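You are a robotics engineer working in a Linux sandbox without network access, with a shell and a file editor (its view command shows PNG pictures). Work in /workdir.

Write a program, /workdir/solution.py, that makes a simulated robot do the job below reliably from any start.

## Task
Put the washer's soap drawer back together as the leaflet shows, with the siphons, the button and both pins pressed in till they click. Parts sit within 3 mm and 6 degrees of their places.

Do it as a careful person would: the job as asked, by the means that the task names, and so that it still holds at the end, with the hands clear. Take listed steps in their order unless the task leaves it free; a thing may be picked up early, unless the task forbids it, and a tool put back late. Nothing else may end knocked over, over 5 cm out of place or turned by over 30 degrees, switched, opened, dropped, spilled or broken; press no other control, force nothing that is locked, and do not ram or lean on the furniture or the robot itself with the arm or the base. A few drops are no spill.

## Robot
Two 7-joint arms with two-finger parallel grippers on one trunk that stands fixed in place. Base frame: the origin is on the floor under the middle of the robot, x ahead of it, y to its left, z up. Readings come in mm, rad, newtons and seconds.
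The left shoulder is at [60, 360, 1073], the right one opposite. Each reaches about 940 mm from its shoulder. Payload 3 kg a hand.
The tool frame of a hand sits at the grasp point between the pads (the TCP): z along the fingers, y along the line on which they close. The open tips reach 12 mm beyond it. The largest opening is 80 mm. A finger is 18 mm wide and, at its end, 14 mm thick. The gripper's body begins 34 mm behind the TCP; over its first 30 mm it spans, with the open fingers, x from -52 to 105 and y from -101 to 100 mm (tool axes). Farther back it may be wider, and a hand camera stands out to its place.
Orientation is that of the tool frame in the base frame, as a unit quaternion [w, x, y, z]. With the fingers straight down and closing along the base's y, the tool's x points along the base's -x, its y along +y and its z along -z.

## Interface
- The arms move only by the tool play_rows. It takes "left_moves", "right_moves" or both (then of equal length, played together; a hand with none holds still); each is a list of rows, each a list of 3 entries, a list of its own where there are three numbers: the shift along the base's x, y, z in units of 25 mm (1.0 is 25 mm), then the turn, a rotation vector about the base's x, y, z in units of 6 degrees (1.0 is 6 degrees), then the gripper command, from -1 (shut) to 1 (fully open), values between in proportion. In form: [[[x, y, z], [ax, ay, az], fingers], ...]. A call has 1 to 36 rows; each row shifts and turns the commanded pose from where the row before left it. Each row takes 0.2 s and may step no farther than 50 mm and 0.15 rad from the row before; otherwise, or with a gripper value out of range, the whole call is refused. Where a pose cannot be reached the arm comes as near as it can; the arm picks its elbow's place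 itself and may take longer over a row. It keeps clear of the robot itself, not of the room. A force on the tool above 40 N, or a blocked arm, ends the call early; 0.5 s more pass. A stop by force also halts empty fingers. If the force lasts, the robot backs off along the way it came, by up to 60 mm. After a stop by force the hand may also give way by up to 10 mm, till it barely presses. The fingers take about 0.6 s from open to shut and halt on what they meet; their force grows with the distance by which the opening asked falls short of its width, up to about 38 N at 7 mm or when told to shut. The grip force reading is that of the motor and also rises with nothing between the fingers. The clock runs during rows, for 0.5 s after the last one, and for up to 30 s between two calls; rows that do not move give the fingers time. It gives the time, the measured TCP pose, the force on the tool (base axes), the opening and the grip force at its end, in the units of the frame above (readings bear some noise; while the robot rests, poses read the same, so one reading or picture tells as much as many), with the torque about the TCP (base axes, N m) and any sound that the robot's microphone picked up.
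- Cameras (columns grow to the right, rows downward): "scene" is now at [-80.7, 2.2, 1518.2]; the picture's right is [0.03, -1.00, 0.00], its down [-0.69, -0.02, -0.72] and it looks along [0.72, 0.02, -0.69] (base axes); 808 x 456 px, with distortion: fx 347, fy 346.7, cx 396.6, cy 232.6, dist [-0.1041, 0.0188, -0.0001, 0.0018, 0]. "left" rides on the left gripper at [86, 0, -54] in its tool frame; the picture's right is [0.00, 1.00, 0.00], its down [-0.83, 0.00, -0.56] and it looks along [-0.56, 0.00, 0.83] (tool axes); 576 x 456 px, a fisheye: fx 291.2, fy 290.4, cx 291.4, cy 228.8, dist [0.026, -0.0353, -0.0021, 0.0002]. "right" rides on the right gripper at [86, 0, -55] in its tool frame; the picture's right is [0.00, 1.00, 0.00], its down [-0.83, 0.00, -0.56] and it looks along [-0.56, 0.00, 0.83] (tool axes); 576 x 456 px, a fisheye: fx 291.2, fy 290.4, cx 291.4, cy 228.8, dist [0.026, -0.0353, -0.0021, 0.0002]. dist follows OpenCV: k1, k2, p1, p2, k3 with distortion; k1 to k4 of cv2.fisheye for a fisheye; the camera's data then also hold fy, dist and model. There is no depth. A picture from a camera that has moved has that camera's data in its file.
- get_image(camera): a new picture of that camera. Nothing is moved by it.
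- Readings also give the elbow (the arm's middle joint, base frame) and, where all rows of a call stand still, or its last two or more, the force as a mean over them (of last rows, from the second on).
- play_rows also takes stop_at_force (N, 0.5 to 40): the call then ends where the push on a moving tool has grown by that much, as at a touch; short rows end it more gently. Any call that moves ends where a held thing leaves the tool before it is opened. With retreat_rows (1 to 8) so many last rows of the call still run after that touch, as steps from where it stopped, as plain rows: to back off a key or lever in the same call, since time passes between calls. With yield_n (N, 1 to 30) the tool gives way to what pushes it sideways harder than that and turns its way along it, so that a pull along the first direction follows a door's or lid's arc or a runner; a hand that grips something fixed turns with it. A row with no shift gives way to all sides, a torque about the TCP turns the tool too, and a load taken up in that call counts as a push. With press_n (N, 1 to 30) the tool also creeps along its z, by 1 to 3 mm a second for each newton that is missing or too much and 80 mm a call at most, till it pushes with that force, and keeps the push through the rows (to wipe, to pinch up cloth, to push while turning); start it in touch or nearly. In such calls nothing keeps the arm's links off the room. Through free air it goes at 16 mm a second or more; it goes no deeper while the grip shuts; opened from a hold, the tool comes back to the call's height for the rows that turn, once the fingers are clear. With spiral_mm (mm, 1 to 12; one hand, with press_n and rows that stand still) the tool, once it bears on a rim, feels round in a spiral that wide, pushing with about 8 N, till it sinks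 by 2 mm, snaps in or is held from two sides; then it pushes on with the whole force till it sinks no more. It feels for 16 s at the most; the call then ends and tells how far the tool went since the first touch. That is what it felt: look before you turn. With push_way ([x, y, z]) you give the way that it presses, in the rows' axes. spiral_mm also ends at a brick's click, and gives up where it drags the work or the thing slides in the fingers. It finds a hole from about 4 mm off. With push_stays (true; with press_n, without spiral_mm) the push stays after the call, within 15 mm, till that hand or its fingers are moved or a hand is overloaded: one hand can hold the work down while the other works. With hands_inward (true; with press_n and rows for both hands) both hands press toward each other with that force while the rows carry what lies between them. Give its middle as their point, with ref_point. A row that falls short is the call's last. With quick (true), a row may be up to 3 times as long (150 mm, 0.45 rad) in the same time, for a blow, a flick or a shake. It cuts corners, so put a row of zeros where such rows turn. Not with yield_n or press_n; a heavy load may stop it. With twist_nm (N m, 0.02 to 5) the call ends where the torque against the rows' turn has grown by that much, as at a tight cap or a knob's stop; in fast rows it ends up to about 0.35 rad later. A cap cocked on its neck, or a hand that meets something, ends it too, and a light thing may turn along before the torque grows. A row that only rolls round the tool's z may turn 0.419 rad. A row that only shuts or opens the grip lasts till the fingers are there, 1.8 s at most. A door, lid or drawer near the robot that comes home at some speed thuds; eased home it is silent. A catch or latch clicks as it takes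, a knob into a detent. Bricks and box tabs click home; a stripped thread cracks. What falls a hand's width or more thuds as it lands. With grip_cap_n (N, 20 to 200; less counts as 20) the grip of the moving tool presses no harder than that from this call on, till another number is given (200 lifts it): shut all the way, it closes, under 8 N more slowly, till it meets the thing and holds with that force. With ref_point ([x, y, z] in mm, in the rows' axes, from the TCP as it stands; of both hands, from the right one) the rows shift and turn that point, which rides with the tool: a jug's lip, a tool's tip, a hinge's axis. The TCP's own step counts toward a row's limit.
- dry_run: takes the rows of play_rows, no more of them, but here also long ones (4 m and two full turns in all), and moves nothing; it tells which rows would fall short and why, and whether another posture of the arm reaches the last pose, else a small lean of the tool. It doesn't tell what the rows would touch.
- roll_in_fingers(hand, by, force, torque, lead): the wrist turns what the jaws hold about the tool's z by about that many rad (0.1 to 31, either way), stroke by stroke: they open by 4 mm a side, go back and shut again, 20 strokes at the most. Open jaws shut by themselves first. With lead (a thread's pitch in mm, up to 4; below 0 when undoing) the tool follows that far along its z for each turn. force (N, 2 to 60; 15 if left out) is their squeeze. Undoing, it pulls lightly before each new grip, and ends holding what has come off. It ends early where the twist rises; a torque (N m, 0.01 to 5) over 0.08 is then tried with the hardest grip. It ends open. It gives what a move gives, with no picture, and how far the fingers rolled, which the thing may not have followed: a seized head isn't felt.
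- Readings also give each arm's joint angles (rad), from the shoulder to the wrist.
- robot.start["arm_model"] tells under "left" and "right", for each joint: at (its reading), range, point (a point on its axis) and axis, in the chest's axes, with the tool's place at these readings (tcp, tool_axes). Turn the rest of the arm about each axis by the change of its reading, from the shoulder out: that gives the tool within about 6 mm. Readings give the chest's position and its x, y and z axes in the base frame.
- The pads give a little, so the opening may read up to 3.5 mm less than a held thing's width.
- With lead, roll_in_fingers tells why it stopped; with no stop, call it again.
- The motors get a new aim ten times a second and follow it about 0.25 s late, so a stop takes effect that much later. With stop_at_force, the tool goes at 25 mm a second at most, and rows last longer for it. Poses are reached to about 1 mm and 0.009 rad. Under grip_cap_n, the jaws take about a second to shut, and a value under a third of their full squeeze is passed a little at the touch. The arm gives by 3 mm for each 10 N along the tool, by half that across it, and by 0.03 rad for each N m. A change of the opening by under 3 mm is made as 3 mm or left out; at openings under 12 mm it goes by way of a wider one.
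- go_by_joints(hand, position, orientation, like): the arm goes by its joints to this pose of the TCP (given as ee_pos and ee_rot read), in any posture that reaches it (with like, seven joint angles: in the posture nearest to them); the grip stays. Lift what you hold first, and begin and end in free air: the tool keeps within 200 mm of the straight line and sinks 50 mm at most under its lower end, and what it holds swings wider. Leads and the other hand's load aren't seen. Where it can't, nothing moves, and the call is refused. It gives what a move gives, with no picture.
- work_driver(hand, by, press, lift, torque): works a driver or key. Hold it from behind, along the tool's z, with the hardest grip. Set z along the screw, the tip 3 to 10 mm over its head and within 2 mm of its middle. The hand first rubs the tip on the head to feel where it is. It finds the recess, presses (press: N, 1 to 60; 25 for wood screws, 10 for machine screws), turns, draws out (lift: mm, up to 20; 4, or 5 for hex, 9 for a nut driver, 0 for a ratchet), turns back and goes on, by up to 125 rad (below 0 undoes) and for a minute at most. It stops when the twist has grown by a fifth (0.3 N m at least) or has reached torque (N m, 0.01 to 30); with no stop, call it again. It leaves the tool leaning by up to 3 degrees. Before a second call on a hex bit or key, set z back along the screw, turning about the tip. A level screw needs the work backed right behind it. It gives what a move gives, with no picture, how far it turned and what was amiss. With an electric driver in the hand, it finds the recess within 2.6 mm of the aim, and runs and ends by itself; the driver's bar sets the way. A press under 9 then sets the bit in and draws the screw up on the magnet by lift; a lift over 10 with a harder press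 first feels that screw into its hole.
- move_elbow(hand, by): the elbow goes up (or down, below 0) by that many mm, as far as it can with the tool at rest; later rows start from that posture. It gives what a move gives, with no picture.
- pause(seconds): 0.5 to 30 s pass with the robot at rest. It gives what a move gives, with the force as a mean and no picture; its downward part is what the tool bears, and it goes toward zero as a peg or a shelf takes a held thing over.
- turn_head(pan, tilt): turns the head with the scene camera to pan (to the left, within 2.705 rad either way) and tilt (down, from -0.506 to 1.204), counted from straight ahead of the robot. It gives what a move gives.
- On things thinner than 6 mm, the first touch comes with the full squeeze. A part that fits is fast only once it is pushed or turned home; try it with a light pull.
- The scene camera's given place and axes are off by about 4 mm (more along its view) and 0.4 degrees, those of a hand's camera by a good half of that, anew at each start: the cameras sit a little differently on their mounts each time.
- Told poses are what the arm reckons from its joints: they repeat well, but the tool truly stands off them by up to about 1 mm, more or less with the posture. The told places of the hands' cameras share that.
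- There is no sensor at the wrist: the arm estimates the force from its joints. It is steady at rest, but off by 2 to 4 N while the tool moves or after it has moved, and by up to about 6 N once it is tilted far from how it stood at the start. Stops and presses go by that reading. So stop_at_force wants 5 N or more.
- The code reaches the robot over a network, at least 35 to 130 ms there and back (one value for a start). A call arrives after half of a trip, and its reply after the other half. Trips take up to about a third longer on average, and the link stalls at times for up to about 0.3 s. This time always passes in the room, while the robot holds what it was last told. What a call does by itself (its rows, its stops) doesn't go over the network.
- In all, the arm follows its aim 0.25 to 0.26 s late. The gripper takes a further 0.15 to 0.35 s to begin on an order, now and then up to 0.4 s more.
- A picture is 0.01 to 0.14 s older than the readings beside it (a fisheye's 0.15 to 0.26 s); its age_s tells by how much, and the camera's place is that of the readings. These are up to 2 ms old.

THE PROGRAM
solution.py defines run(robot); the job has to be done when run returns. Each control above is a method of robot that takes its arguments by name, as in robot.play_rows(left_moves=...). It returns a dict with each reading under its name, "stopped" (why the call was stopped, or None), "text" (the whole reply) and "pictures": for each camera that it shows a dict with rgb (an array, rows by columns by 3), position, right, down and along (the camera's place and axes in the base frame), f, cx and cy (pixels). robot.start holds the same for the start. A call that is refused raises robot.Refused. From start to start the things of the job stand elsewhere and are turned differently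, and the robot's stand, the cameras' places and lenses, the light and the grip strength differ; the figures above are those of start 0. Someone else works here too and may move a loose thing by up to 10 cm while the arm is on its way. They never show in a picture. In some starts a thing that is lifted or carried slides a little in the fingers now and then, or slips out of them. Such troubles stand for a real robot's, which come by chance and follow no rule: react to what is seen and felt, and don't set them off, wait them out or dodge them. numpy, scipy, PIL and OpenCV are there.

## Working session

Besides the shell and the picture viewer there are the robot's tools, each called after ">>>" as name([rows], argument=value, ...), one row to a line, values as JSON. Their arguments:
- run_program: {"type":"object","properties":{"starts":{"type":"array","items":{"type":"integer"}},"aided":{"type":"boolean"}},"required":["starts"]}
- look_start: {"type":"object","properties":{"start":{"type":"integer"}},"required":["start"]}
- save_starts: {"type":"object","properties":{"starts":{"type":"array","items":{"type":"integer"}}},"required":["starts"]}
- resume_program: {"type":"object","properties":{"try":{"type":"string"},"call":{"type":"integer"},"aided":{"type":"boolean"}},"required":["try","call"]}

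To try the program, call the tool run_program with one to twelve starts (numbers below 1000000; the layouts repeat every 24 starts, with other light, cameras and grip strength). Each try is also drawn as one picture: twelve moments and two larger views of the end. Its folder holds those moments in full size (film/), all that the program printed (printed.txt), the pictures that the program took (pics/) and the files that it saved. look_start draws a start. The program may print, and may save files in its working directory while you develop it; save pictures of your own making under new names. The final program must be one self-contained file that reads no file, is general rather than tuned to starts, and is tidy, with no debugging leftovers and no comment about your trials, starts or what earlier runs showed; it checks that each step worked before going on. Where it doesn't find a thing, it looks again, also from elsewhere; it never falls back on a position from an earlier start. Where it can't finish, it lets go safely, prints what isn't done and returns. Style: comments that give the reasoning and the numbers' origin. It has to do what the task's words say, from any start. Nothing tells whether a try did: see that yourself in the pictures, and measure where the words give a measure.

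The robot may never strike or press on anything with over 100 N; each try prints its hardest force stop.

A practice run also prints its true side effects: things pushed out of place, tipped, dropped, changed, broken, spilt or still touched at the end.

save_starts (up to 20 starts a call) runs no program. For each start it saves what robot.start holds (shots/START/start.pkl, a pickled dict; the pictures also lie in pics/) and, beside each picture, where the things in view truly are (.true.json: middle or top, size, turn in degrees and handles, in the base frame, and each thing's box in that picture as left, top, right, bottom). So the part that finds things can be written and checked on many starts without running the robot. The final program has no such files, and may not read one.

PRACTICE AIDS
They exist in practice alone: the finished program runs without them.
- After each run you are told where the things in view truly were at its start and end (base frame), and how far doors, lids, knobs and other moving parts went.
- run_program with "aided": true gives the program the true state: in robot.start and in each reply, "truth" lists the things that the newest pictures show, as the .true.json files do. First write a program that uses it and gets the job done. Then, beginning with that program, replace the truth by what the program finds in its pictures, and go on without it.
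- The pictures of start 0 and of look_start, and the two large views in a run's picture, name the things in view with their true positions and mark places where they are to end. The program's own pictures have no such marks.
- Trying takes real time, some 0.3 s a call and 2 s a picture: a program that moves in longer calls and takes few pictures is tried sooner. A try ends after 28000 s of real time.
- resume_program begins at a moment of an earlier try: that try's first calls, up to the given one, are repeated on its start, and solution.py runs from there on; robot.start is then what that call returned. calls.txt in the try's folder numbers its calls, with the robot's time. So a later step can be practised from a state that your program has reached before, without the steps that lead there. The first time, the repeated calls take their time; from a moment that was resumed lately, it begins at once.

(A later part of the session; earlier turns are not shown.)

```bash
cd /workdir && cat src/c_view.py src/c_wiew_seek.py
```

```text
# ------------------------------------------------------------------ pictures

BENCH = 740.                            # height of the bench top
BENCH_CHROMA = np.array([.14, -.18])    # its log R/G and log B/G where white things have about 0


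def ramp(v, zero, one):
    return np.clip((v - zero) / (one - zero), 0, 1)


class View:
    """A fisheye picture taken from the pose tool @ mount. white is the camera's colour of a
    neutral thing (log R/G, log B/G) and its usual log brightness of the bench."""

    def __init__(self, picture, tool, mount, opening, white):
        self.picture, self.tool, self.opening, self.white = picture, tool, opening, white
        self.pose = tool @ mount
        rgb = np.asarray(picture['rgb'], np.float32)
        self.rgb = cv2.GaussianBlur(rgb, (0, 0), .6)
        self.linear = cv2.GaussianBlur((rgb / 255) ** 2.2, (0, 0), .6)   # edges are unbiased in linear light
        self.size = np.array(rgb.shape[1::-1])
        self.maps = {}

    @property
    def eye(self):
        return self.pose[:3, 3]

    def project(self, points, pose=None):
        pose = self.pose if pose is None else pose
        c = (points - pose[:3, 3]) @ pose[:3, :3]
        p = self.picture
        r = np.hypot(c[..., 0], c[..., 1])
        t = np.minimum(np.arctan2(r, c[..., 2]), 1.45)
        s = t * np.polyval([*p['dist'][3::-1], 1], t * t) / np.maximum(r, 1e-9)
        return np.stack([p['cx'] + p['f'] * s * c[..., 0], p['cy'] + p['fy'] * s * c[..., 1]], -1)

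    def rays(self, pixels):
        """The inverse of project, as unit vectors."""
        p, t = self.picture, np.linspace(0, 1.45, 200)
        flat = (pixels - [p['cx'], p['cy']]) / [p['f'], p['fy']]
        t = np.interp(np.linalg.norm(flat, axis=1), t * np.polyval([*p['dist'][3::-1], 1], t * t), t)
        return np.c_[unit(flat) * np.sin(t)[:, None], np.cos(t)] @ self.pose[:3, :3].T

    def inside(self, pixels, border=6):
        """True for pixels in the frame and in the lens's lit circle, whose radius is 1.02 f."""
        p = self.picture
        lit = np.hypot(pixels[..., 0] - p['cx'], pixels[..., 1] - p['cy']) < 1.02 * p['f'] - border
        return lit & ((pixels > border) & (pixels < self.size - border)).all(-1)

    def sees(self, points, others=(), grow=1.):
        """True for points in the picture that neither the hand nor the others (boxes, pose) hide."""
        ok = self.inside(self.project(points))
        for boxes, pose in [(hand_boxes(self.opening)[:8], self.tool), *others]:
            ok[ok] = ~hidden(self.eye, points[ok], pose, boxes, grow)
        return ok

    def sample(self, image, pixels):
        u = pixels.astype(np.float32)
        return cv2.remap(image, u[..., 0], u[..., 1], cv2.INTER_LINEAR, borderMode=cv2.BORDER_REPLICATE)

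    def tones(self):
        """Log brightness over the bench's, and the chroma log R/G and log B/G."""
        if 'tones' not in self.maps:
            log = np.log(self.rgb + 4)
            a, b = log[..., 0] - log[..., 1] - self.white[0], log[..., 2] - log[..., 1] - self.white[1]
            light = log.mean(-1)
            bench = np.hypot(a - BENCH_CHROMA[0], b - BENCH_CHROMA[1]) < .06
            level = np.median(light[bench]) if bench.mean() > .05 else self.white[2]
            self.maps['tones'] = light - level, a, b
        return self.maps['tones']

    def colour(self, name):
        """How much each pixel looks like this colour, 0 to 1. The limits lie between the tones
        measured on the parts, in sun and shade, and those of the bench, whose a - b is 0.32."""
        if name not in self.maps:
            light, a, b = self.tones()
            neutral = ramp(a - b, .24, .14) * ramp(np.hypot(a, b), .25, .17)
            self.maps[name] = {
                'bright': lambda: ramp(light, -1.5, 1.2),
                'dark': lambda: ramp(light, .3, -2.),
                'white': lambda: neutral * ramp(light, -.6, -.15),
                'grey': lambda: ramp(a - b, .28, .16) * ramp(np.hypot(a, b), .3, .2) * (1 - .3 * ramp(light, .2, .45)),
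                'black': lambda: ramp(a - b, .33, .18) * ramp(np.hypot(a, b), .3, .2) * ramp(light, .05, -.35),
                'wood': lambda: ramp(a - b + .3 * light, .36, .46) * ramp(-b - 2.3 * a, .2, .1) * ramp(b, -.15, -.2),
                'yellow': lambda: ramp(-b - 2.3 * a, .08, .3) * ramp(b, -.25, -.4) * ramp(a, -.06, 0),
                'pink': lambda: ramp(a + b, .06, .22) * ramp(b - .1 * a, -.08, -.02) * ramp(a, .03, .12),
                'red': lambda: ramp(a, .28, .5) * ramp(b - .1 * a, -.01, -.06) * ramp(b, -.35, -.25),
                'teal': lambda: ramp(a, -.06, -.22) * ramp(np.abs(b) + .2 * a, .08, .03),
                'blue': lambda: ramp(b - a, .05, .25) * ramp(b + .3 * a, 0, .06) * ramp(a, .05, -.02),
                'green': lambda: ramp(a, .02, -.12) * ramp(b, -.14, -.26),
            }[name]().astype(np.float32)
        return self.maps[name]


def first_hit(eye, rays, T, boxes, grow=0.):
    """How many times its length each ray goes from the eye till it meets the boxes at the pose T."""
    start = (eye - T[:3, 3]) @ T[:3, :3]
    way = rays @ T[:3, :3]
    way[np.abs(way) < 1e-9] = 1e-9
    lo, hi = ((boxes[:, :, k] + g - start) / way[:, None] for k, g in ((0, -grow), (1, grow)))
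    near, far = np.minimum(lo, hi).max(-1), np.maximum(lo, hi).min(-1)
    return np.where((near < far) & (far > 0), near, np.inf).min(1, initial=np.inf)


def hidden(eye, points, T, boxes, grow=0.):
    return first_hit(eye, points - eye, T, boxes, grow) < 1


def cross(a, b):
    return a[..., [1, 2, 0]] * b[..., [2, 0, 1]] - a[..., [2, 0, 1]] * b[..., [1, 2, 0]]


def along_line(line, step):
    """Points at even steps along a polyline, each with its direction. The 0.6 mm on either
    side of a sharp corner are left out, since blur rounds the corner."""
    sides = line[1:] - line[:-1]
    lengths = np.linalg.norm(sides, axis=1)
    ways, ends = unit(sides), np.cumsum(lengths)
    s = np.arange(step / 2, ends[-1], step)
    i = np.searchsorted(ends, s)
    left, gone = ends[i] - s, s - ends[i] + lengths[i]
    sharp = dot(ways, np.roll(ways, 1, 0)) < .5
    keep = ~(sharp[i] & (gone < .6) | np.roll(sharp, -1)[i] & (left < .6))
    return (line[i] + gone[:, None] * ways[i])[keep], ways[i][keep]


def silhouette(shape, eye, step):
    """Points on the shape's outline as seen from the eye, all in the shape's frame, and for
    each the direction that leads out of the outline."""
    loops, walls, points, outward = [], [], [], []
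    for piece in shape.pieces:
        rays = unit(piece - eye)
        ahead = unit(rays.mean(0))
        u = unit(cross(ahead, np.eye(3)[np.argmin(np.abs(ahead))]))
        flat = rays @ np.array([u, cross(ahead, u)]).T / np.maximum(rays @ ahead, .02)[:, None]
        order = cv2.convexHull(flat.astype(np.float32), returnPoints=False)[:, 0]
        order = np.append(order, order[0])
        loops.append(piece[order])
        walls.append(unit(cross(rays[order[1:]], rays[order[:-1]])))
    for i, loop in enumerate(loops):
        p, way = along_line(loop, step)
        out = unit(cross(way, p - eye))
        free = np.ones(len(p), bool)
        for wall in walls[:i] + walls[i + 1:]:
            free &= ((p + .8 * out - eye) @ wall.T).max(1) > 0
        points.append(p[free])
        outward.append(out[free])
    return np.vstack(points), np.vstack(outward)


def rim_points(shape, rim, eye, step):
    """The like of silhouette for one of the shape's rims."""
    p, way = along_line(rim, min(step, np.linalg.norm(np.ptp(rim, axis=0)) / 5))
    free = ~hidden(eye, p + .3 * unit(eye - p) + .1 * Z, np.eye(4), shape.boxes, -.2)
    return p[free], unit(cross(p - eye, way))[free]


def visible_edges(view, shape, T, others):
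    """The edge points of a shape at T that can be seen: the points (own frame), their pixels,
    their outward normals in the picture and the pixels per mm along those."""
    eye = (view.eye - T[:3, 3]) @ T[:3, :3]
    step = np.clip(np.linalg.norm(eye - shape.middle) / 90, 1, 3) * max(1, shape.radius / 80)
    edges = [rim_points(shape, rim, eye, step) for rim in shape.rims]
    if shape.pieces and shape.kind != 'body':   # the body's foot is blurred by its shadow
        edges.append(silhouette(shape, eye, step))
    points, outward = (np.vstack(e) for e in zip(*edges))
    if shape.kind != 'pads':
        ok = view.sees(apply(T, points), others, 1.2)
        if shape.kind == 'body':   # where an outer wall shows, its foot would be taken for its top
            ok &= ~((np.abs(points) > BODY - .01) & (eye * np.sign(points) > BODY))[:, :2].any(1)
        points, outward = points[ok], outward[ok]
    pixels = view.project(apply(T, points))
    way = view.project(apply(T, points + .2 * unit(cross(outward, points - eye)))) - pixels
    normals = unit(way[:, ::-1] * [1, -1])
    scale = dot(view.project(apply(T, points + .2 * outward)) - pixels, normals) / .2
    return points, pixels, normals * np.sign(scale)[:, None], np.abs(scale)


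def find_edges(view, colour, pixels, normals, reach, plain=False):
    """For each pixel the signed distance along its normal to the best step within reach that
    has the colour on its inner side, and how clear that step is (0 for none). With plain, the
    outer side may be another shade of that colour."""
    s = np.arange(-np.ceil(reach) - 3, np.ceil(reach) + 3.1, .5)
    across = normals[:, ::-1] * [1, -1]
    lines = [pixels[:, None] + s[:, None] * normals[:, None] + t * across[:, None] for t in (-1, 0, 1)]
    profile = lambda image: sum(view.sample(image, u) for u in lines) / 3
    at = lambda a, k: a[:, 6 + k:len(s) - 6 + k]
    rgb, linear, like = profile(view.rgb), profile(view.linear), profile(view.colour(colour))
    step = np.linalg.norm(at(rgb, 1) - at(rgb, -1), axis=-1)
    slope = [np.linalg.norm(at(linear, k + 1) - at(linear, k - 1), axis=-1) for k in (-1, 0, 1)]
    contrast = np.maximum(at(like, -3), at(like, -5)) - (at(like, 3) + at(like, 5)) / 2
    if colour in ('white', 'black', 'dark'):   # these also stand out by brightness alone
        shade = profile(view.colour('bright' if colour == 'white' else 'dark'))
        contrast = np.maximum(contrast, 8 * (at(shade, -2) - at(shade, 2)) * ramp(at(like, -3), .1, .4))
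    if plain:
        contrast = np.maximum(contrast, .4 * ramp(at(like, -4), .2, .6) * ramp(step, 5, 15))
    clear = (slope[1] >= slope[0]) * (slope[1] > slope[2]) * ramp(contrast, .1, .5) * ramp(step, 2, 9)
    best = np.argmax(clear * np.minimum(step, 40) ** .5 * np.exp(-(s[6:-6] / reach) ** 2), 1)
    lo, mid, hi, clear = (g[np.arange(len(best)), best] for g in (*slope, clear))
    return s[6:-6][best] + np.clip(.25 * (hi - lo) / np.maximum(2 * mid - lo - hi, 1e-9), -.25, .25), clear


# share: the part of the visible edge found where it should be; rough: the same within about a mm;
# count: the edge points visible; mount: the correction to the camera's pose.
Fit = namedtuple('Fit', 'pose share rough count mount')
FIXED = (0,) * 6
ON_BENCH = (30, 30, .7, 0, 0, 30)


def fit(views, shape, T, others=(), free=ON_BENCH, frame=None, reach=6., mount_free=FIXED, plain=False, riders=()):
    """Move a shape till its edges lie on those in the views. free is how far each of the six
    ways of nudge may be off (0 holds it), in the frame given, by default the base's axes at
    the shape's middle. mount_free does the same for the camera. reach is how far off the
    edges may be at first. riders (shape, pose in the shape's frame) move along and lend their
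    edges; these count less toward the end, since a rider has a mm of play."""
    frame = shift(*apply(T, shape.middle)) if frame is None else frame
    local, members = inverse(frame) @ T, [(shape, np.eye(4)), *riders]
    prior = np.r_[free, mount_free, .2].astype(float)   # last: blur may grow a shape by 0.2 px
    used = np.flatnonzero(prior)
    x, shares = np.zeros(13), []
    place = lambda v: frame @ nudge(v[:6]) @ local
    for mm in [reach * .6 ** k for k in range(8) if reach * .6 ** k > 1.] + [1., .7, .5]:
        terms = []
        here, moved = place(x), {k: x + .05 * np.eye(13)[k] for k in used[:-1]}
        moved = {k: (place(v), nudge(v[6:12])) for k, v in moved.items()}
        for view, (i, (member, on)) in itertools.product(views, enumerate(members)):
            hiders = [*others, *((s.boxes, here @ p) for s, p in members[:i] + members[i + 1:])]
            view.pose, rest = view.pose @ nudge(x[6:12]), view.pose
            points, pixels, normals, scale = visible_edges(view, member, here @ on, hiders)
            view.pose = rest
            if len(points) < 4:
                continue
            px = np.clip(max(mm, 1.5 * bool(i)) * np.median(scale), 1.5, 25)
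            miss, clear = find_edges(view, member.colour, pixels, normals, 1.3 * px, plain)
            J = np.ones((len(points), 13))
            for k, (there, mount) in moved.items():
                J[:, k] = dot(view.project(apply(there @ on, points), rest @ mount) - pixels, normals) / .05
            terms.append((J[:, used], miss - x[12], clear, np.full(len(miss), .4 * px)))
        if not terms:
            return Fit(T, 0., 0., 0, np.eye(4))
        J, miss, clear, spread = (np.concatenate(a) for a in zip(*terms))
        move = np.zeros(len(used))
        for _ in range(4):   # Cauchy weights; neighbouring points err alike, hence the 0.3
            w = .3 * clear / (1 + ((miss - J @ move) / spread) ** 2) / spread ** 2
            move = np.linalg.solve(J.T @ (J * w[:, None]) + np.diag(prior[used] ** -2),
                                   J.T @ (w * miss) - x[used] / prior[used] ** 2)
        x[used] += move
        shares.append(np.mean((clear > .2) & (np.abs(miss - J @ move) < 2 * spread)))
    return Fit(place(x), shares[-1], max(shares[-3:]), len(miss), nudge(x[6:12]))


def contrast(views, shape, T, others, shifts=np.zeros((1, 3)), margin=0.):
    """How much more of the shape's colour lies just inside its outline than outside (up to 1),
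    for each small shift of T. A mostly hidden outline counts for less."""
    total, seen, most = np.zeros(len(shifts)), 0, 1
    for view in views:
        eye = (view.eye - T[:3, 3]) @ T[:3, :3]
        points, outward = (silhouette(shape, eye, shape.radius / 9) if shape.pieces else
                           rim_points(shape, shape.rims[0], eye, shape.radius / 15))
        blur = np.linalg.norm(eye - shape.middle) / 200   # 1.5 px
        ok = view.sees(apply(T, points + blur * outward), others)
        most = max(most, len(ok))
        if ok.any():
            inner, outer = (view.project(apply(T, (points + d * outward)[ok]))
                            for d in (-np.clip(margin, blur, 3), max(margin, 1.3 * blur)))
            moves = view.project(apply(T, points[ok]) + shifts[:, None]) - view.project(apply(T, points[ok]))
            inner, outer = (view.sample(view.colour(shape.colour), pixels + moves) for pixels in (inner, outer))
            total += (inner - outer).sum(1)
            seen += ok.sum()
    return total / max(seen, .6 * most * len(views), 1)


Found = namedtuple('Found', 'score pose')


def printed(views, T):
    """From 0 to 1 for print on a sheet at T. The leaflet shows a step at a fifth of its points,
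    the wall behind the bench, whose edge can pass for its foot, at a twentieth."""
    points = apply(T, list(itertools.product([0], range(-190, 191, 8), range(15, 200, 8))))
    steps = [False]
    for view in views:
        seen = points[view.sees(points)]
        if len(seen):
            here, beside = view.sample(view.tones()[0], view.project(np.array([seen, seen + 5 * (T[:3, 1] + T[:3, 2])])))
            steps += list(np.abs(here - beside) > .2)
    return ramp(np.mean(steps), .03, .15)


def rated(views, shape, result, others):
    """A fit's pose with a score from 0 to 1 for its edges and its colour together."""
    score = np.sqrt(result.share * max(0, contrast(views, shape, result.pose, others)[0]))
    return Found(score * (printed(views, result.pose) if shape is SHAPES['leaflet'] else 1), result.pose)


def colour_peaks(views, shape, others, near, radius):
    """The places within radius of near where the views agree most on the shape's colour."""
    cell = np.clip(shape.radius / 8, 3, 8)
    axis = np.arange(-radius, radius + 1, cell)
    grid = np.stack(np.broadcast_arrays(near[0] + axis[:, None], near[1] + axis,
                                        BENCH + apply(shape.rests[0], shape.middle)[2]), -1)
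    total, seen = np.zeros(grid.shape[:2]), np.zeros(grid.shape[:2])
    for view in views:
        free = np.ones(view.size[::-1], np.float32)
        for boxes, pose in [(hand_boxes(view.opening)[:8], view.tool), *others]:
            for box in boxes:
                c = apply(pose, corners(box + [-2, 2]))
                pixels = view.project((c[:, None] + c).reshape(-1, 3) / 2)   # the fisheye bends the edges
                if view.inside(pixels, -60).any():
                    cv2.fillConvexPoly(free, cv2.convexHull(pixels.astype(np.int32)), 0)
        pixels = view.project(grid)
        weight = view.inside(pixels) * view.sample(free, pixels)
        total += weight * view.sample(view.colour(shape.colour), pixels)
        seen += weight
    spread = min(shape.radius / 3, 35) / cell
    level = total / (seen + .3)
    level = (cv2.GaussianBlur(level, (0, 0), spread)
             - .9 * (shape.kind == 'peg') * cv2.GaussianBlur(level, (0, 0), 3 * spread))   # a peg lies apart
    peaks = (level >= cv2.dilate(level, np.ones((int(3 * spread) | 1,) * 2))) & (level > max(.02, .2 * level.max()))
    if shape.kind != 'stand':   # what has to be picked up lies within the arms' 940 mm
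        peaks &= np.hypot(grid[..., 0] - 60, np.abs(grid[..., 1]) - 360) < 930
    return grid[peaks][np.argsort(-level[peaks])[:6]]


def best_views(views, point, others, count=3):
    """The nearest few of the views that show this point or its surroundings."""
    around = point + circle(0, 0, 0, 25, 6)
    worth = [v.sees(around, others).mean() / np.linalg.norm(v.eye - point) ** 2 for v in views]
    return [views[i] for i in np.argsort(worth)[::-1][:count] if worth[i] > 0]


def search(views, shape, others, near, radius, riders=()):
    """Look for a shape that lies on the bench in its usual way."""
    margin = np.clip(shape.radius / 12, 2, 12)
    steps = np.arange(-8, 9) * margin * .8
    shifts = np.array(list(itertools.product(steps, steps, [0])))
    yaws = np.arange(0, shape.repeat, np.clip(900 / shape.radius, 4, 15))

    def centred(best, T, close):
        scores = contrast(best, shape, T, close, shifts, margin)
        return scores.max(), shift(*shifts[scores.argmax()]) @ T

    guesses = []
    for place in colour_peaks(views, shape, others, near, radius):
        close = [o for o in others if np.linalg.norm(o[1][:3, 3] - place) < shape.radius + 330]
        best, kept = best_views(views, place, close), []
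        for score, T in sorted((centred(best, shift(*place[:2], BENCH) @ turn(Z, yaw) @ rest, close)
                                for rest in shape.rests for yaw in yaws), key=lambda g: -g[0]):
            if len(kept) < 2 and all(25 < np.linalg.norm(offset(inverse(t) @ T)[3:]) < 155 for t in kept):
                kept.append(T)
                guesses.append((score, T, close))
    found = Found(0., None)
    for score, T, close in sorted(guesses, key=lambda g: -g[0])[:6]:
        if score <= .6 * found.score:
            break
        best = best_views(views, apply(T, shape.middle), close)
        for _ in range(1 + (shape.repeat == 360)):   # end for end, the outline may be much the same
            result = fit(best, shape, T, close, reach=1.5 * margin, riders=riders)
            T = centred(best, result.pose, close)[1]
            if apart(T, result.pose) > margin:
                result = max(result, fit(best, shape, T, close, reach=margin, riders=riders), key=lambda f: f.share)
            found = max(found, rated(best, shape, result, close), key=lambda f: f.score)
            T = about(apply(result.pose, shape.middle), turn(Z, 180)) @ result.pose
    return found


# ------------------------------------------------- a part that lies anyhow

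@functools.lru_cache(None)
def surface(shape, count):
    """Points spread evenly over a shape, their outward normals and the area that each stands for."""
    hulls = [ConvexHull(piece) for piece in shape.solid]
    triangles = np.vstack([hull.points[hull.simplices] for hull in hulls])
    total = np.cumsum(areas(triangles))
    i = np.searchsorted(total, (np.arange(count) + .5) * total[-1] / count)
    points = np.einsum('ij,ijk->ik', np.random.default_rng(0).dirichlet((1, 1, 1), count), triangles[i])
    normals = np.vstack([hull.equations[:, :3] for hull in hulls])[i]
    free = np.all([((points + .1 * normals) @ h.equations[:, :3].T + h.equations[:, 3]).max(1) > 0 for h in hulls], 0)
    return points[free], normals[free], total[-1] / count


def areas(triangles):
    return np.linalg.norm(cross(triangles[:, 1] - triangles[:, 0], triangles[:, 2] - triangles[:, 0]), axis=1) / 2


def witness(view, colour, others, alike):
    """A function that tells what the view says of points: 1 if it shows the colour there, -1 if
    not, 0 if they are hidden or in front of one of the things alike, which have that colour too."""
    pixels = np.stack(np.meshgrid(*(np.arange(0, n, 2) for n in view.size)), -1)
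    rays = view.rays(pixels.reshape(-1, 2))
    reach = lambda things, grow: np.min([np.full(len(rays), np.inf)] + [
        first_hit(view.eye, rays, T, boxes, grow) for boxes, T in things], 0).reshape(pixels.shape[:2])
    depth = reach([(hand_boxes(view.opening)[:8], view.tool), *others], 0)
    says = (2 * view.colour(colour)[::2, ::2] - 1) * view.inside(pixels) * (reach(alike, 2) >= depth)

    def ask(points):
        cells = np.clip(view.project(points) / 2 + .5, 0, np.subtract(says.shape[::-1], 1)).astype(int)
        at = cells[..., 1], cells[..., 0]
        return says[at] * (np.linalg.norm(points - view.eye, axis=-1) < depth[at])
    return ask


def likely_poses(views, shape, others, alike, near, radius):
    """Yields poses of any tilt in which the shape covers most of its colour and least of anything
    else. Round each lump of space that shows the colour from all sides, random poses climb uphill."""
    rng, ground = np.random.default_rng(0), Terrain(others, 2)
    witnesses = [witness(view, shape.colour, others, alike) for view in views]
    points, normals, _ = surface(shape, 400)
    points = points - shape.middle

    def worth(turns, places):
        R = turns.as_matrix().transpose(0, 2, 1)
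        p, n = points @ R + places[:, None], normals @ R
        total = -len(views) * ramp(ground.above(p), -2, -8)
        for view, ask in zip(views, witnesses):   # a point counts by its area in the picture
            back = (view.eye - p) / 250
            total = total + ask(p) * np.maximum(0, dot(n, back)) / dot(back, back) ** 1.5
        return total.sum(1)

    cell = np.arange(-radius, radius, 4)
    grid = np.stack(np.meshgrid(near[0] + cell, near[1] + cell, BENCH + np.arange(2, 110, 4)), -1)
    votes = np.array([ask(grid) for ask in witnesses])
    lumps = np.maximum(0, votes.sum(0) + 2 * np.minimum(0, votes.min(0)) - 1) * (ground.above(grid) > 0)
    blurred = lambda size: ndimage.gaussian_filter(lumps, size * min(shape.radius, 40) / 4)
    peaks = blurred(.3) - blurred(.9)
    quarters = Rotation.concatenate([Rotation.identity(100), Rotation.create_group('O')])   # now and then another face up
    for _ in range(3):
        gaps = np.linalg.norm(grid - grid.reshape(-1, 3)[peaks.argmax()], axis=-1)
        weight = (lumps * (gaps < shape.radius)).ravel()
        if peaks.max() <= 0 or not weight.any():
            return
        turns = Rotation.random(1500, random_state=rng)
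        places = rng.choice(grid.reshape(-1, 3), 1500, p=weight / weight.sum()) + rng.normal(0, shape.radius / 8, (1500, 3))
        scores = worth(turns, places)
        for size in np.geomspace(1, .08, 24):
            kept = np.repeat(np.argsort(-scores)[:int(15 + 85 * size)], 10)   # each stays, and tries nine steps
            steps = rng.normal(0, size, (len(kept), 6)) * (rng.random((len(kept), 6)) < .5)
            hops = rng.integers(0, len(quarters), len(kept))
            steps[::10], hops[::10] = 0, 0
            turns = turns[kept] * Rotation.from_rotvec(.4 * steps[:, 3:]) * quarters[hops]
            places = places[kept] + min(shape.radius / 4, 10) * steps[:, :3]
            scores = worth(turns, places)
            best = scores.reshape(-1, 10).argmax(1) + np.arange(0, len(kept), 10)
            turns, places, scores = turns[best], places[best], scores[best]
        poses = []
        for i in np.argsort(-scores):
            T = nudge(np.r_[places[i], np.degrees(turns[i].as_rotvec())]) @ shift(*-shape.middle)
            if scores[i] > .8 * scores.max() and all(mismatch(shape, T, other) > 4 for other in poses):
                poses.append(T)
        yield poses[:4]
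        peaks[gaps < 1.5 * shape.radius] = 0


def mismatch(shape, A, B):
    """How far the shape at A sticks out of itself at B; 0 for poses that look the same."""
    return np.linalg.norm(apply(A, shape.points)[:, None] - apply(B, shape.points), axis=-1).min(1).max()


def flat_on_bench(shape, T):
    """The pose with a face of the shape's hull on the bench if T lies within 5 degrees and 3 mm of it."""
    hull = ConvexHull(shape.points)
    normals = hull.equations[:, :3] @ T[:3, :3].T
    size = areas(hull.points[hull.simplices]) * (angle(normals, -Z) < 5)
    flat = about(apply(T, shape.middle), turn(swing(normals[size.argmax()], -Z), 1.)) @ T
    if size.max() > 5 and apart(flat, shape.grounded(flat, BENCH)) < 3:
        return shape.grounded(flat, BENCH)


def mouth_shows(views, cup, T, others):
    """A cup's outline is the same either way up. Above 0 if the inside of its rim shows at T's mouth."""
    total = 0
    mouth = Shape('mouth', cup.colour, cup.walls.reshape(-1, 6).tolist(), [], [window(-28, 28, -22, 22, 44)])
    for view in views:
        points, pixels, normals, _ = visible_edges(view, mouth, T, others)
        if len(points):
            total += np.sum((find_edges(view, cup.colour, pixels, normals, 1.5, True)[1] > .1) - .35)
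    return total


def sunk_at(views, shape, T, others):
    """The fit of a part that may sit in a bay or slot at T, or None. It goes by edges alone, for
    the part may stand against its own colour, and of a peg only the head shows. Two thirds or
    more of the outline are found if it is there, a quarter at most if not."""
    peg = shape.kind == 'peg'
    if peg:
        shape = copy.copy(shape)
        shape.pieces = shape.pieces[1:]
    result = fit(views, shape, T, others, (2, 3, 3 if peg else .5, .1, .5, 2), T, reach=3, plain=True)
    return result if result.rough > .5 and result.count > 15 else None


def handle_shows(views, front, T, others):
    """The front's outline, too, is much the same either way round. Above 0 if its grey handle shows at T."""
    handle = Shape('handle', 'bright', [front.boxes[2].ravel()])
    return -contrast(views, handle, T, [*others, (front.boxes[:1], T)])[0]


def seek(views, shape, others, alike, near, radius):
    """Look for a part that may lie on anything, at any tilt."""
    def settled(T):
        result = fit(views, shape, T, others, (5, 5, 5, 8, 8, 8), reach=3)
        flat = flat_on_bench(shape, result.pose)
        if flat is not None:
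            result = fit(views, shape, flat, others, reach=2)
        found = rated(views, shape, result, others)
        through_bench = apply(found.pose, np.vstack(shape.solid))[:, 2].min() < BENCH - 5
        return found._replace(score=found.score / (1 + through_bench))

    found = Found(0., None) if shape.kind == 'plate' else search(views, shape, others, near, radius)
    for poses in likely_poses(views, shape, others, alike, near, radius):
        found = max([found, *map(settled, poses)], key=lambda f: f.score)
        if found.score > .6:
            break
    if not found.score:
        return found
    if shape.kind == 'cup':
        ends = found.pose, found.pose @ about(shape.middle, turn(X, 180))
        return found._replace(pose=max(ends, key=lambda T: mouth_shows(views, shape, T, others)))
    if shape.kind == 'front':
        twins = [settled(found.pose @ about(shape.boxes[0].mean(1), turn(axis, 180))) for axis in (X, Y, Z)]
        return max([found, *twins], key=lambda f: f.score + 2 * handle_shows(views, shape, f.pose, others))
    if shape.kind == 'peg':   # of its equal poses, the one with x down, as in rests
        return found._replace(pose=found.pose @ turn(Z, heading(-found.pose[2])))
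    return found
```

```bash
cd /workdir && cat src/d_arm.py src/e_grips.py
```

```text
# ---------------------------------------------------------------------- arms

DOWN = np.diag([-1., 1, -1, 1])     # fingers down, the camera on the robot's side


class Trouble(Exception):
    """A step did not work out; the message says what was seen or felt."""


class Stuck(Exception):
    """No way is left to go on."""


class Lost(Trouble):
    """The fingers no longer hold the part; place is where it was held last."""

    def __init__(self, name, place):
        super().__init__(f'the {name} slipped out of the fingers')
        self.name, self.place = name, place


def facing(x, y, z, way, back=0.):
    """A tool pose whose camera looks along the heading way, the fingers tilted back toward it."""
    return shift(x, y, z) @ turn(Z, way) @ turn(Y, back) @ DOWN


def posture(side, poses):
    """Shoulder-to-wrist distance and joints 5 to 7 (rad) with the elbow up. side is 1 for the
    left arm, -1 for the right. The link lengths are those of the robot's arm model."""
    poses = np.reshape(poses, (-1, 4, 4))
    upper, lower, bend = np.hypot(316, 82.5), np.hypot(384, 82.5), np.arctan2(82.5, 384)
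    z = poses[:, :3, 2]
    flange = poses[:, :3, 3] - 207 * z - [60, 360 * side, 1073]
    square = lambda v, to: unit(v - dot(v, to)[:, None] * to)
    link = square(flange, z)
    for _ in range(6):   # the 88 mm wrist link and the forearm depend on each other
        wrist = flange - 88 * link
        reach = np.linalg.norm(wrist, axis=1)
        out, d = unit(wrist), np.clip(reach, 150, upper + lower - .01)
        up = square(Z, out)
        dip = bend + np.arccos((lower ** 2 + d ** 2 - upper ** 2) / (2 * lower * d))
        forearm = out * np.cos(dip)[:, None] - up * np.sin(dip)[:, None]
        link = unit(link + 2 * square(forearm, z))
    between = lambda a, b, axis: np.arctan2(dot(np.cross(a, b), axis), dot(a, b))
    elbow_axis, wrist_axis = np.cross(up, out), np.cross(link, z)
    q7 = -side * between(wrist_axis, poses[:, :3, 1], z)
    return (reach, -side * between(elbow_axis, wrist_axis, forearm),
            np.arctan2(dot(forearm, link), dot(forearm, z)), (q7 + 1.25 * np.pi) % (2 * np.pi) - 1.25 * np.pi)


def within_reach(side, poses, spare=0.):
    """The arm stretches to 719 mm. The joint ranges are the arm model's less about 0.3 rad,
    since the arm picks its elbow's place itself."""
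    reach, q5, q6, q7 = posture(side, poses)
    return ((reach < 715 - spare) & (reach > 260) & (np.abs(q5) < 2.3) & (q6 > -.1) & (q6 < 2.7)
            & (q7 > -3.35) & (q7 < 1.8))


def line(A, B, turns=0, step=45., twist=8.):
    """Poses from A to B: the fingers swing the short way while the tool rolls about them."""
    tilt = swing(A[:3, 2], B[:3, 2])
    roll = heading((inverse(turn(tilt, 1.) @ A) @ B)[:3, 0]) + 360 * turns
    n = int(np.ceil(max(1, apart(A, B) / step, np.hypot(np.linalg.norm(tilt), roll) / twist)))
    s = np.linspace(0, 1, n + 1)[:, None]
    poses = np.tile(np.eye(4), (n + 1, 1, 1))
    poses[:, :3, :3] = (Rotation.from_rotvec(s * np.radians(tilt)) * Rotation.from_matrix(A[:3, :3])
                        * Rotation.from_rotvec(s * np.radians(roll) * Z)).as_matrix()
    poses[:, :3, 3] = A[:3, 3] + s * (B - A)[:3, 3]
    return poses


class Arm:
    def __init__(self, robot, readings, name):
        self.robot, self.readings, self.name = robot, readings, name
        self.side = 1 if name == 'left' else -1
        self.aim, self.asked = self.pose, 80.   # the commanded pose and opening
        self.white = np.array([0, 0, 4.7])
        self.mount = None
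        self.load = None
        self.snapped = False   # a catch was heard since this was last cleared

    def calibrate(self, picture):
        """The camera sits a few mm off its told place. The finger pads in its picture show by
        how much, and right where it matters."""
        told = shift(*picture['position'])
        told[:3, :3] = Rotation.from_matrix(np.array([picture[k] for k in ('right', 'down', 'along')]).T).as_matrix()
        self.mount = inverse(self.pose) @ told
        result = fit([self.view(picture)], pad_shape(self.reading('opening')), self.pose, free=FIXED,
                     reach=7, mount_free=(3, 3, 4, .05, .05, .3))
        self.mount = self.mount @ result.mount
        return result.share

    def reading(self, what):
        return self.readings[self.name + '_' + what]

    @property
    def pose(self):
        T = shift(*self.reading('ee_pos'))
        T[:3, :3] = Rotation.from_quat(np.roll(self.reading('ee_rot'), -1)).as_matrix()
        return T

    def play(self, poses, **options):
        """Run from the commanded pose through these poses, a row each. Returns the last reply."""
        for i in range(0, len(poses), 36):
            path = np.array([self.aim, *poses[i:i + 36]])
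            turns = Rotation.from_matrix(path[1:, :3, :3] @ path[:-1, :3, :3].transpose(0, 2, 1)).as_rotvec()
            rows = [[(s / 25).tolist(), (np.degrees(t) / 6).tolist(), self.asked / 40 - 1]
                    for s, t in zip(np.diff(path[:, :3, 3], axis=0), turns)]
            reply = self.robot.play_rows(**{self.name + '_moves': rows}, **options)
            self.readings.update(reply)
            self.aim = path[-1]
            self.snapped |= 'snap' in reply['text']
            if reply['stopped']:   # the reply says where that leaves the commanded pose
                self.aim = self.pose
                if "row's line" in reply['text']:
                    fine = np.vstack([line(A, B, step=.1) for A, B in zip(path, path[1:])])
                    self.aim = min(fine, key=lambda T: apart(T, self.aim))
                break
        if self.load and ('left the tool' in reply['text'] or self.reading('opening') < .5 * self.load.grip.width):
            (name, grip, pose), self.load = self.load, None
            lost = Lost(name, apply(self.pose @ pose, SHAPES[name].middle))
            self.fingers(grip.opening)   # or they would drag what is left between them
            self.move(drawn_back(self.aim, 40), step=10)
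            raise lost
        return reply

    def way(self, A, B, **pace):
        """The line from A to B that keeps the last joint farthest inside its range."""
        best = None
        for turns in (0, -1, 1):
            poses = line(A, B, turns, **pace)
            q7 = np.unwrap(posture(self.side, poses)[3])
            excess = max(0, q7[1:].max() - 2.05, -3.62 - q7[1:].min())
            if best is None or excess < best[0] - .05:
                best = excess, poses[1:]
            if not excess:
                break
        return best[1]

    def move(self, *goals, step=45., twist=8., rest=0, **options):
        poses, here = [], self.aim
        for goal in goals:
            poses += list(self.way(here, goal, step=step, twist=twist))
            here = goal
        return self.play(poses + [here] * rest, **options)

    def feel(self, goal, step=2., force=7.):
        """Go straight to the goal in short rows unless the tool meets something; True if it did not.
        A stop comes 0.25 s late, which at 2 mm a row adds 2.5 mm, or 8 N."""
        return not self.move(goal, step=step, twist=1.5, stop_at_force=force)['stopped']

    def sync(self, share=1.):
        """Long moves leave the tool a mm or so off its aim. At rest in free air, count on from
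        where it is. Each landing scatters by 0.4 mm, so fine work takes only a share of the error."""
        self.aim = self.aim @ nudge(share * offset(inverse(self.aim) @ self.pose))

    def unwind(self):
        """With the upper arm near upright, joints 1 and 3 can wind against each other till one is
        at its end. Straight ahead of the shoulder they can turn back with the tool almost at rest."""
        pose = facing(520, 360 * self.side, 1060, 0)
        self.move(up(self.aim, max(0, 1000 - self.aim[2, 3])), pose, rest=1)
        orientation = np.roll(Rotation.from_matrix(pose[:3, :3]).as_quat(), 1)
        with contextlib.suppress(self.robot.Refused):   # the arm is of use as it stands, too
            self.readings.update(self.robot.go_by_joints(
                hand=self.name, position=pose[:3, 3].tolist(), orientation=orientation.tolist(),
                like=[0, -.1, 0, 2.25, 0, 1, 0]))
        self.sync()

    def fingers(self, opening, rows=3):
        self.asked = float(np.clip(opening, 0, 80))
        self.play([self.aim] * rows)
        return self.reading('opening')

    def view(self, picture):
        return View(picture, self.pose, self.mount, self.reading('opening'), self.white)

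    def look(self):
        return self.view(self.robot.get_image(camera=self.name)['pictures'][self.name])

    def balance(self, views):
        """Take the camera's colour cast from the bench, which fills most of these views' middle."""
        grid = np.array(list(itertools.product(range(560, 860, 10), range(-350, 351, 10), [BENCH])))
        log = np.log(np.vstack([v.sample(v.rgb, v.project(grid)[None])[0][v.sees(grid)] for v in views]) + 4)
        tones = np.c_[log[:, [0, 2]] - log[:, 1:2], log.mean(1)]
        usual = np.linalg.norm(tones[:, :2] - np.median(tones[:, :2], 0), axis=1) < .1
        self.white[:] = np.median(tones[usual], 0) - np.r_[BENCH_CHROMA, 0]
        for view in views:
            view.maps.clear()


# ----------------------------------------------------------- grips and places

# pose: the tool in the held part's frame. entry: the same before the fingers close; it may be a
# little askew, for the pads turn a light part square. width: of the part between the pads.
# opening: on the way in. use: 'seat' fits the part, 'pass' offers it to the other hand, 'move'
# only carries it over the bench, 'pinch' takes it from wherever it fell.
Grip = namedtuple('Grip', 'pose entry width opening use lean')
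LEANS = (0, 10, -10, 20, -20, 30, -30, 25, -25, 40, -40)   # a leaning hand reaches farther


def grips(use, x, y, tips, way, width, clear, leans=(0,), skews=(), frame=np.eye(4), flips=(0, 180)):
    """Grips from above with the finger tips at this height, the plainest first. The hand leans
    about the line it closes on. clear is the room for each finger; skews are rotation vectors."""
    found = []
    for skew, lean, flip in itertools.product([np.zeros(3), *skews, *-np.array(skews)], leans, flips):
        height = tips + 12 * np.cos(np.radians(lean)) + 9 * abs(np.sin(np.radians(lean)))
        pose = frame @ facing(x, y, height, way + flip, lean)
        entry = frame @ shift(x, y, height) @ turn(Z, way) @ turn(skew, 1.) @ turn(Z, flip) @ turn(Y, lean) @ DOWN
        found.append((abs(lean) + 2 * np.linalg.norm(skew),
                      Grip(pose, entry, width, min(80, width + 2 * clear + .4 * abs(skew[2])), use, lean)))
    return [grip for _, grip in sorted(found, key=lambda f: f[0])]


def plate_grips(name):
    """The tab by its edges, which centres the plate in the pads' grooves. The finger tips have
    to stay above the body's rim."""
    return grips('seat', 0, 0, 52.5, 0, 2 * SHAPES[name].boxes[1, 1, 1], 7, skews=(3 * X, 4 * Y))


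def cup_grips():
    """The bays leave no room round a cup, so it is set in by its stem."""
    return (grips('seat', 0, 0, 26, 90, 10, 6) + grips('move', 0, 0, 24, 0, 50, 7, LEANS[:7])
            + grips('move', 0, 0, 24, 90, 62, 7, LEANS[:7]))


def peg_grips(name, shank_at):
    """A lying peg is lifted by its shank, the head away from the camera, and the other hand
    takes the head end on, its tips 3 mm short of the head's underside."""
    shape = SHAPES[name]
    (_, r), _, (_, length) = shape.boxes[0]
    (_, R), _, (_, top) = shape.boxes[1]
    lying = inverse(shape.rests[0])
    return (grips('seat', 0, 0, length + 3.2, 0, 2 * R, 7)
            + grips('pass', shank_at - top / 2, 0, 1.5, 0, 2 * r, 8, (0,), [12 * Z], lying, flips=[0])
            + grips('move', 0, 0, 1.5, 90, top, 6, LEANS, [12 * Z], lying)
            + grips('move', length / 2, 0, 1.5, 0, 2 * R, 6, LEANS, [25 * Z], lying)
            + grips('move', shank_at - top / 2, 0, 1.5, 0, 2 * r, 8, LEANS, [12 * Z], lying))


GRIPS = {
    'body': (grips('move', 5, 39, 32, 0, 58, 8, LEANS[:7]) + grips('move', 15, 11.5, 38, 0, 3, 9, LEANS[:3])
             + grips('move', 2, 34, 38, 90, 4, 9, LEANS[:7])),
    'divider': plate_grips('divider'),
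    'gate': plate_grips('gate'),
    'strainer': plate_grips('strainer'),
    'bleach cup': cup_grips(),
    'softener cup': cup_grips(),
    'bleach siphon': peg_grips('bleach siphon', 24),
    'softener siphon': peg_grips('softener siphon', 24),
    'cover': (grips('seat', 0, 0, 7, 90, 12, 8, LEANS[:5], [3 * X]) + grips('move', 0, 0, 5, 0, 40, 7, LEANS[:7])),
    'button': peg_grips('button', 4.5),
    'front': grips('seat', 6.9, 0, 59.5, 90, 8, 8, LEANS[:7], [4 * X]),
    'first pin': peg_grips('first pin', 8),
    'second pin': peg_grips('second pin', 8),
}


def pinches(shape, T):
    """Grips for a part that lies anyhow at T, on any two opposite faces, the firmest first."""
    points, normals, area = surface(shape, 4000)
    lines = [Z, *(turn(Z, t)[:3, 1] for t in range(0, 180, 15 if shape.kind == 'peg' else 90))]
    found = []
    for y, lean in itertools.product([y for y in lines if abs(y @ T[2, :3]) < .6], range(-45, 46, 15)):
        down = unit(y * (y @ T[2, :3]) - T[2, :3])
        frame = np.eye(4)
        frame[:3, :3] = turn(y, lean)[:3, :3] @ np.array([np.cross(y, down), y, down]).T
        p, square = points @ frame[:3, :3], normals @ y
        for x in p[:, 0].mean() + np.arange(-5, 6) * min(shape.radius / 5, 8):
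            strip = np.abs(p[:, 0] - x) < 9
            if strip.sum() < 20:
                continue
            # The palm lies 46 mm behind the finger tips, and the pads are 17 mm long.
            first, last = p[strip, 2].min() + 2, min(p[strip, 2].max() - .1, p[:, 2].min() + 43)
            for tips in np.linspace(first, last, max(0, min(7, int((last - first) / 3 + 2)))):
                passed = strip & (p[:, 2] < tips)
                lo, hi = p[passed, 1].min(), p[passed, 1].max()
                faces = [p[passed & (p[:, 2] > tips - 17) & (square * side > .97) & (np.abs(p[:, 1] - at) < 1)]
                         for side, at in ((-1, lo), (1, hi))]
                touch = min(map(len, faces)) * area
                if touch < 12 or hi - lo > 75 or np.linalg.norm((faces[0].mean(0) - faces[1].mean(0))[::2]) > 4:
                    continue
                at = np.vstack(faces).mean(0)
                cost = (np.linalg.norm(at - p.mean(0)) / 6 + abs(at[0] - x) / 3 + abs(lean) / 30 + 4 * abs(y @ T[2, :3])
                        - min(touch, 60) / 20 - min(tips - at[2], 6) + max(0, hi - lo - 68) / 3)
                for flip, clear in itertools.product((0, 180), (6, 3)):
                    pose = frame @ shift(x, (lo + hi) / 2, tips - 12) @ turn(Z, flip)
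                    found.append((cost - clear / 2, Grip(pose, pose, hi - lo, min(80, hi - lo + 2 * clear), 'pinch', lean)))
    return [grip for _, grip in sorted(found, key=lambda f: f[0])]


# poses: the ways the part may sit, in the body's frame. entry: how far above its place it first
# meets something. clicks: it has to be pressed home.
Seat = namedtuple('Seat', 'poses entry clicks')


def seat(x, y, z, turns, entry, clicks=False):
    return Seat([shift(x, y, z) @ turn(Z, t) for t in turns], entry, clicks)


# In the leaflet's order. A round part's turns are those that leave room for the fingers.
SEATS = {
    'divider': seat(GROOVES[0], -27.5, 4, (0, 180), 51),
    'gate': seat(GROOVES[1], -27.5, 4, (0, 180), 51),
    'strainer': seat(GROOVES[2], -27.5, 4, (0, 180), 51),
    'bleach cup': seat(36, 39, 4, (0, 180), 51),
    'softener cup': seat(-32, 39, 4, (0, 180), 51),
    'bleach siphon': seat(36, 39, 14, (90, 270), 29, True),
    'softener siphon': seat(-32, 39, 14, (90, 270), 29, True),
    'cover': seat(2, 39, RIM, (0, 180), 9),
    'button': seat(-98.5, 39, RIM - 16, (0, 180), 16, True),
    'front': seat(120.5, 0, 0, (0,), 50),
    'first pin': seat(105, 42, 39.5, (0, 180), 18.5, True),
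    'second pin': seat(105, -42, 39.5, (0, 180), 18.5, True),
}


def skin(boxes, step=7):
    """Points all over the faces of these boxes."""
    points = []
    for box in boxes:
        axes = [np.linspace(lo, hi, int(np.ceil((hi - lo) / step)) + 1) for lo, hi in box]
        grid = np.array(np.meshgrid(*axes)).reshape(3, -1).T
        points.append(grid[(grid[..., None] == box).any((1, 2))])
    return np.vstack(points)


@functools.lru_cache(None)
def hand_skin(opening):
    boxes = hand_boxes(opening)
    return np.vstack([skin(boxes[:6], 7), skin(boxes[6:-1], 12), skin(boxes[-1:], 30)])


def hands_clear(given, taken, tool):
    """True if a hand at the pose tool in the other's frame can come in and shut, and the other open."""
    boxes = np.vstack([hand_boxes(given.width), hand_boxes(min(80, given.width + 20))[:6]]) + [-2, 2]
    for back, opening in ((0, taken.width), (0, taken.opening), (20, taken.opening), (45, taken.opening)):
        points = apply(drawn_back(tool, back), hand_skin(round(opening)))[:, None]
        if ((points > boxes[..., 0]) & (points < boxes[..., 1])).all(-1).any():
            return False
    return True


class Terrain:
    """A height map of the bench and the things (boxes, pose) on it, grown by a margin. What is
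    free on it can also be reached from straight above."""
    CELL, CORNER, SIZE = 2., np.array([100, -900]), (600, 900)

    def __init__(self, things, margin=4):
        tiles = []
        for boxes, pose in things:
            for box in boxes:
                levels = np.linspace(*box[2], int(np.ptp(box[2]) * np.hypot(*pose[:2, 2]) / 5) + 2)   # slices follow a leaning thing
                tiles += [apply(pose, corners([*box[:2], z])) for z in zip(levels, levels[1:])]
        self.height = np.full(self.SIZE, BENCH, np.float32)
        for tile in sorted(tiles, key=lambda t: t[:, 2].max()):
            hull = cv2.convexHull(self.cells(tile)[:, ::-1].copy())
            cv2.fillConvexPoly(self.height, hull, tile[:, 2].max() + min(margin - 2, 3))
        size = 2 * round(margin / self.CELL) + 1
        self.height = cv2.dilate(self.height, cv2.getStructuringElement(cv2.MORPH_ELLIPSE, (size, size)))

    def cells(self, points):
        return np.clip((points[..., :2] - self.CORNER) / self.CELL + .5, 0, np.subtract(self.SIZE, 1)).astype(np.int32)

    def above(self, points):
        cells = self.cells(points)
        return points[..., 2] - self.height[cells[..., 0], cells[..., 1]]

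    def gap(self, poses, points):
        """For each pose the least height of the points above the map."""
        gaps = [np.zeros(0)]
        for i in range(0, len(poses), 200):
            T = np.asarray(poses[i:i + 200], np.float32)
            gaps.append(self.above(points.astype(np.float32) @ T[:, :3, :3].transpose(0, 2, 1) + T[:, None, :3, 3]).min(1))
        return np.concatenate(gaps)
```

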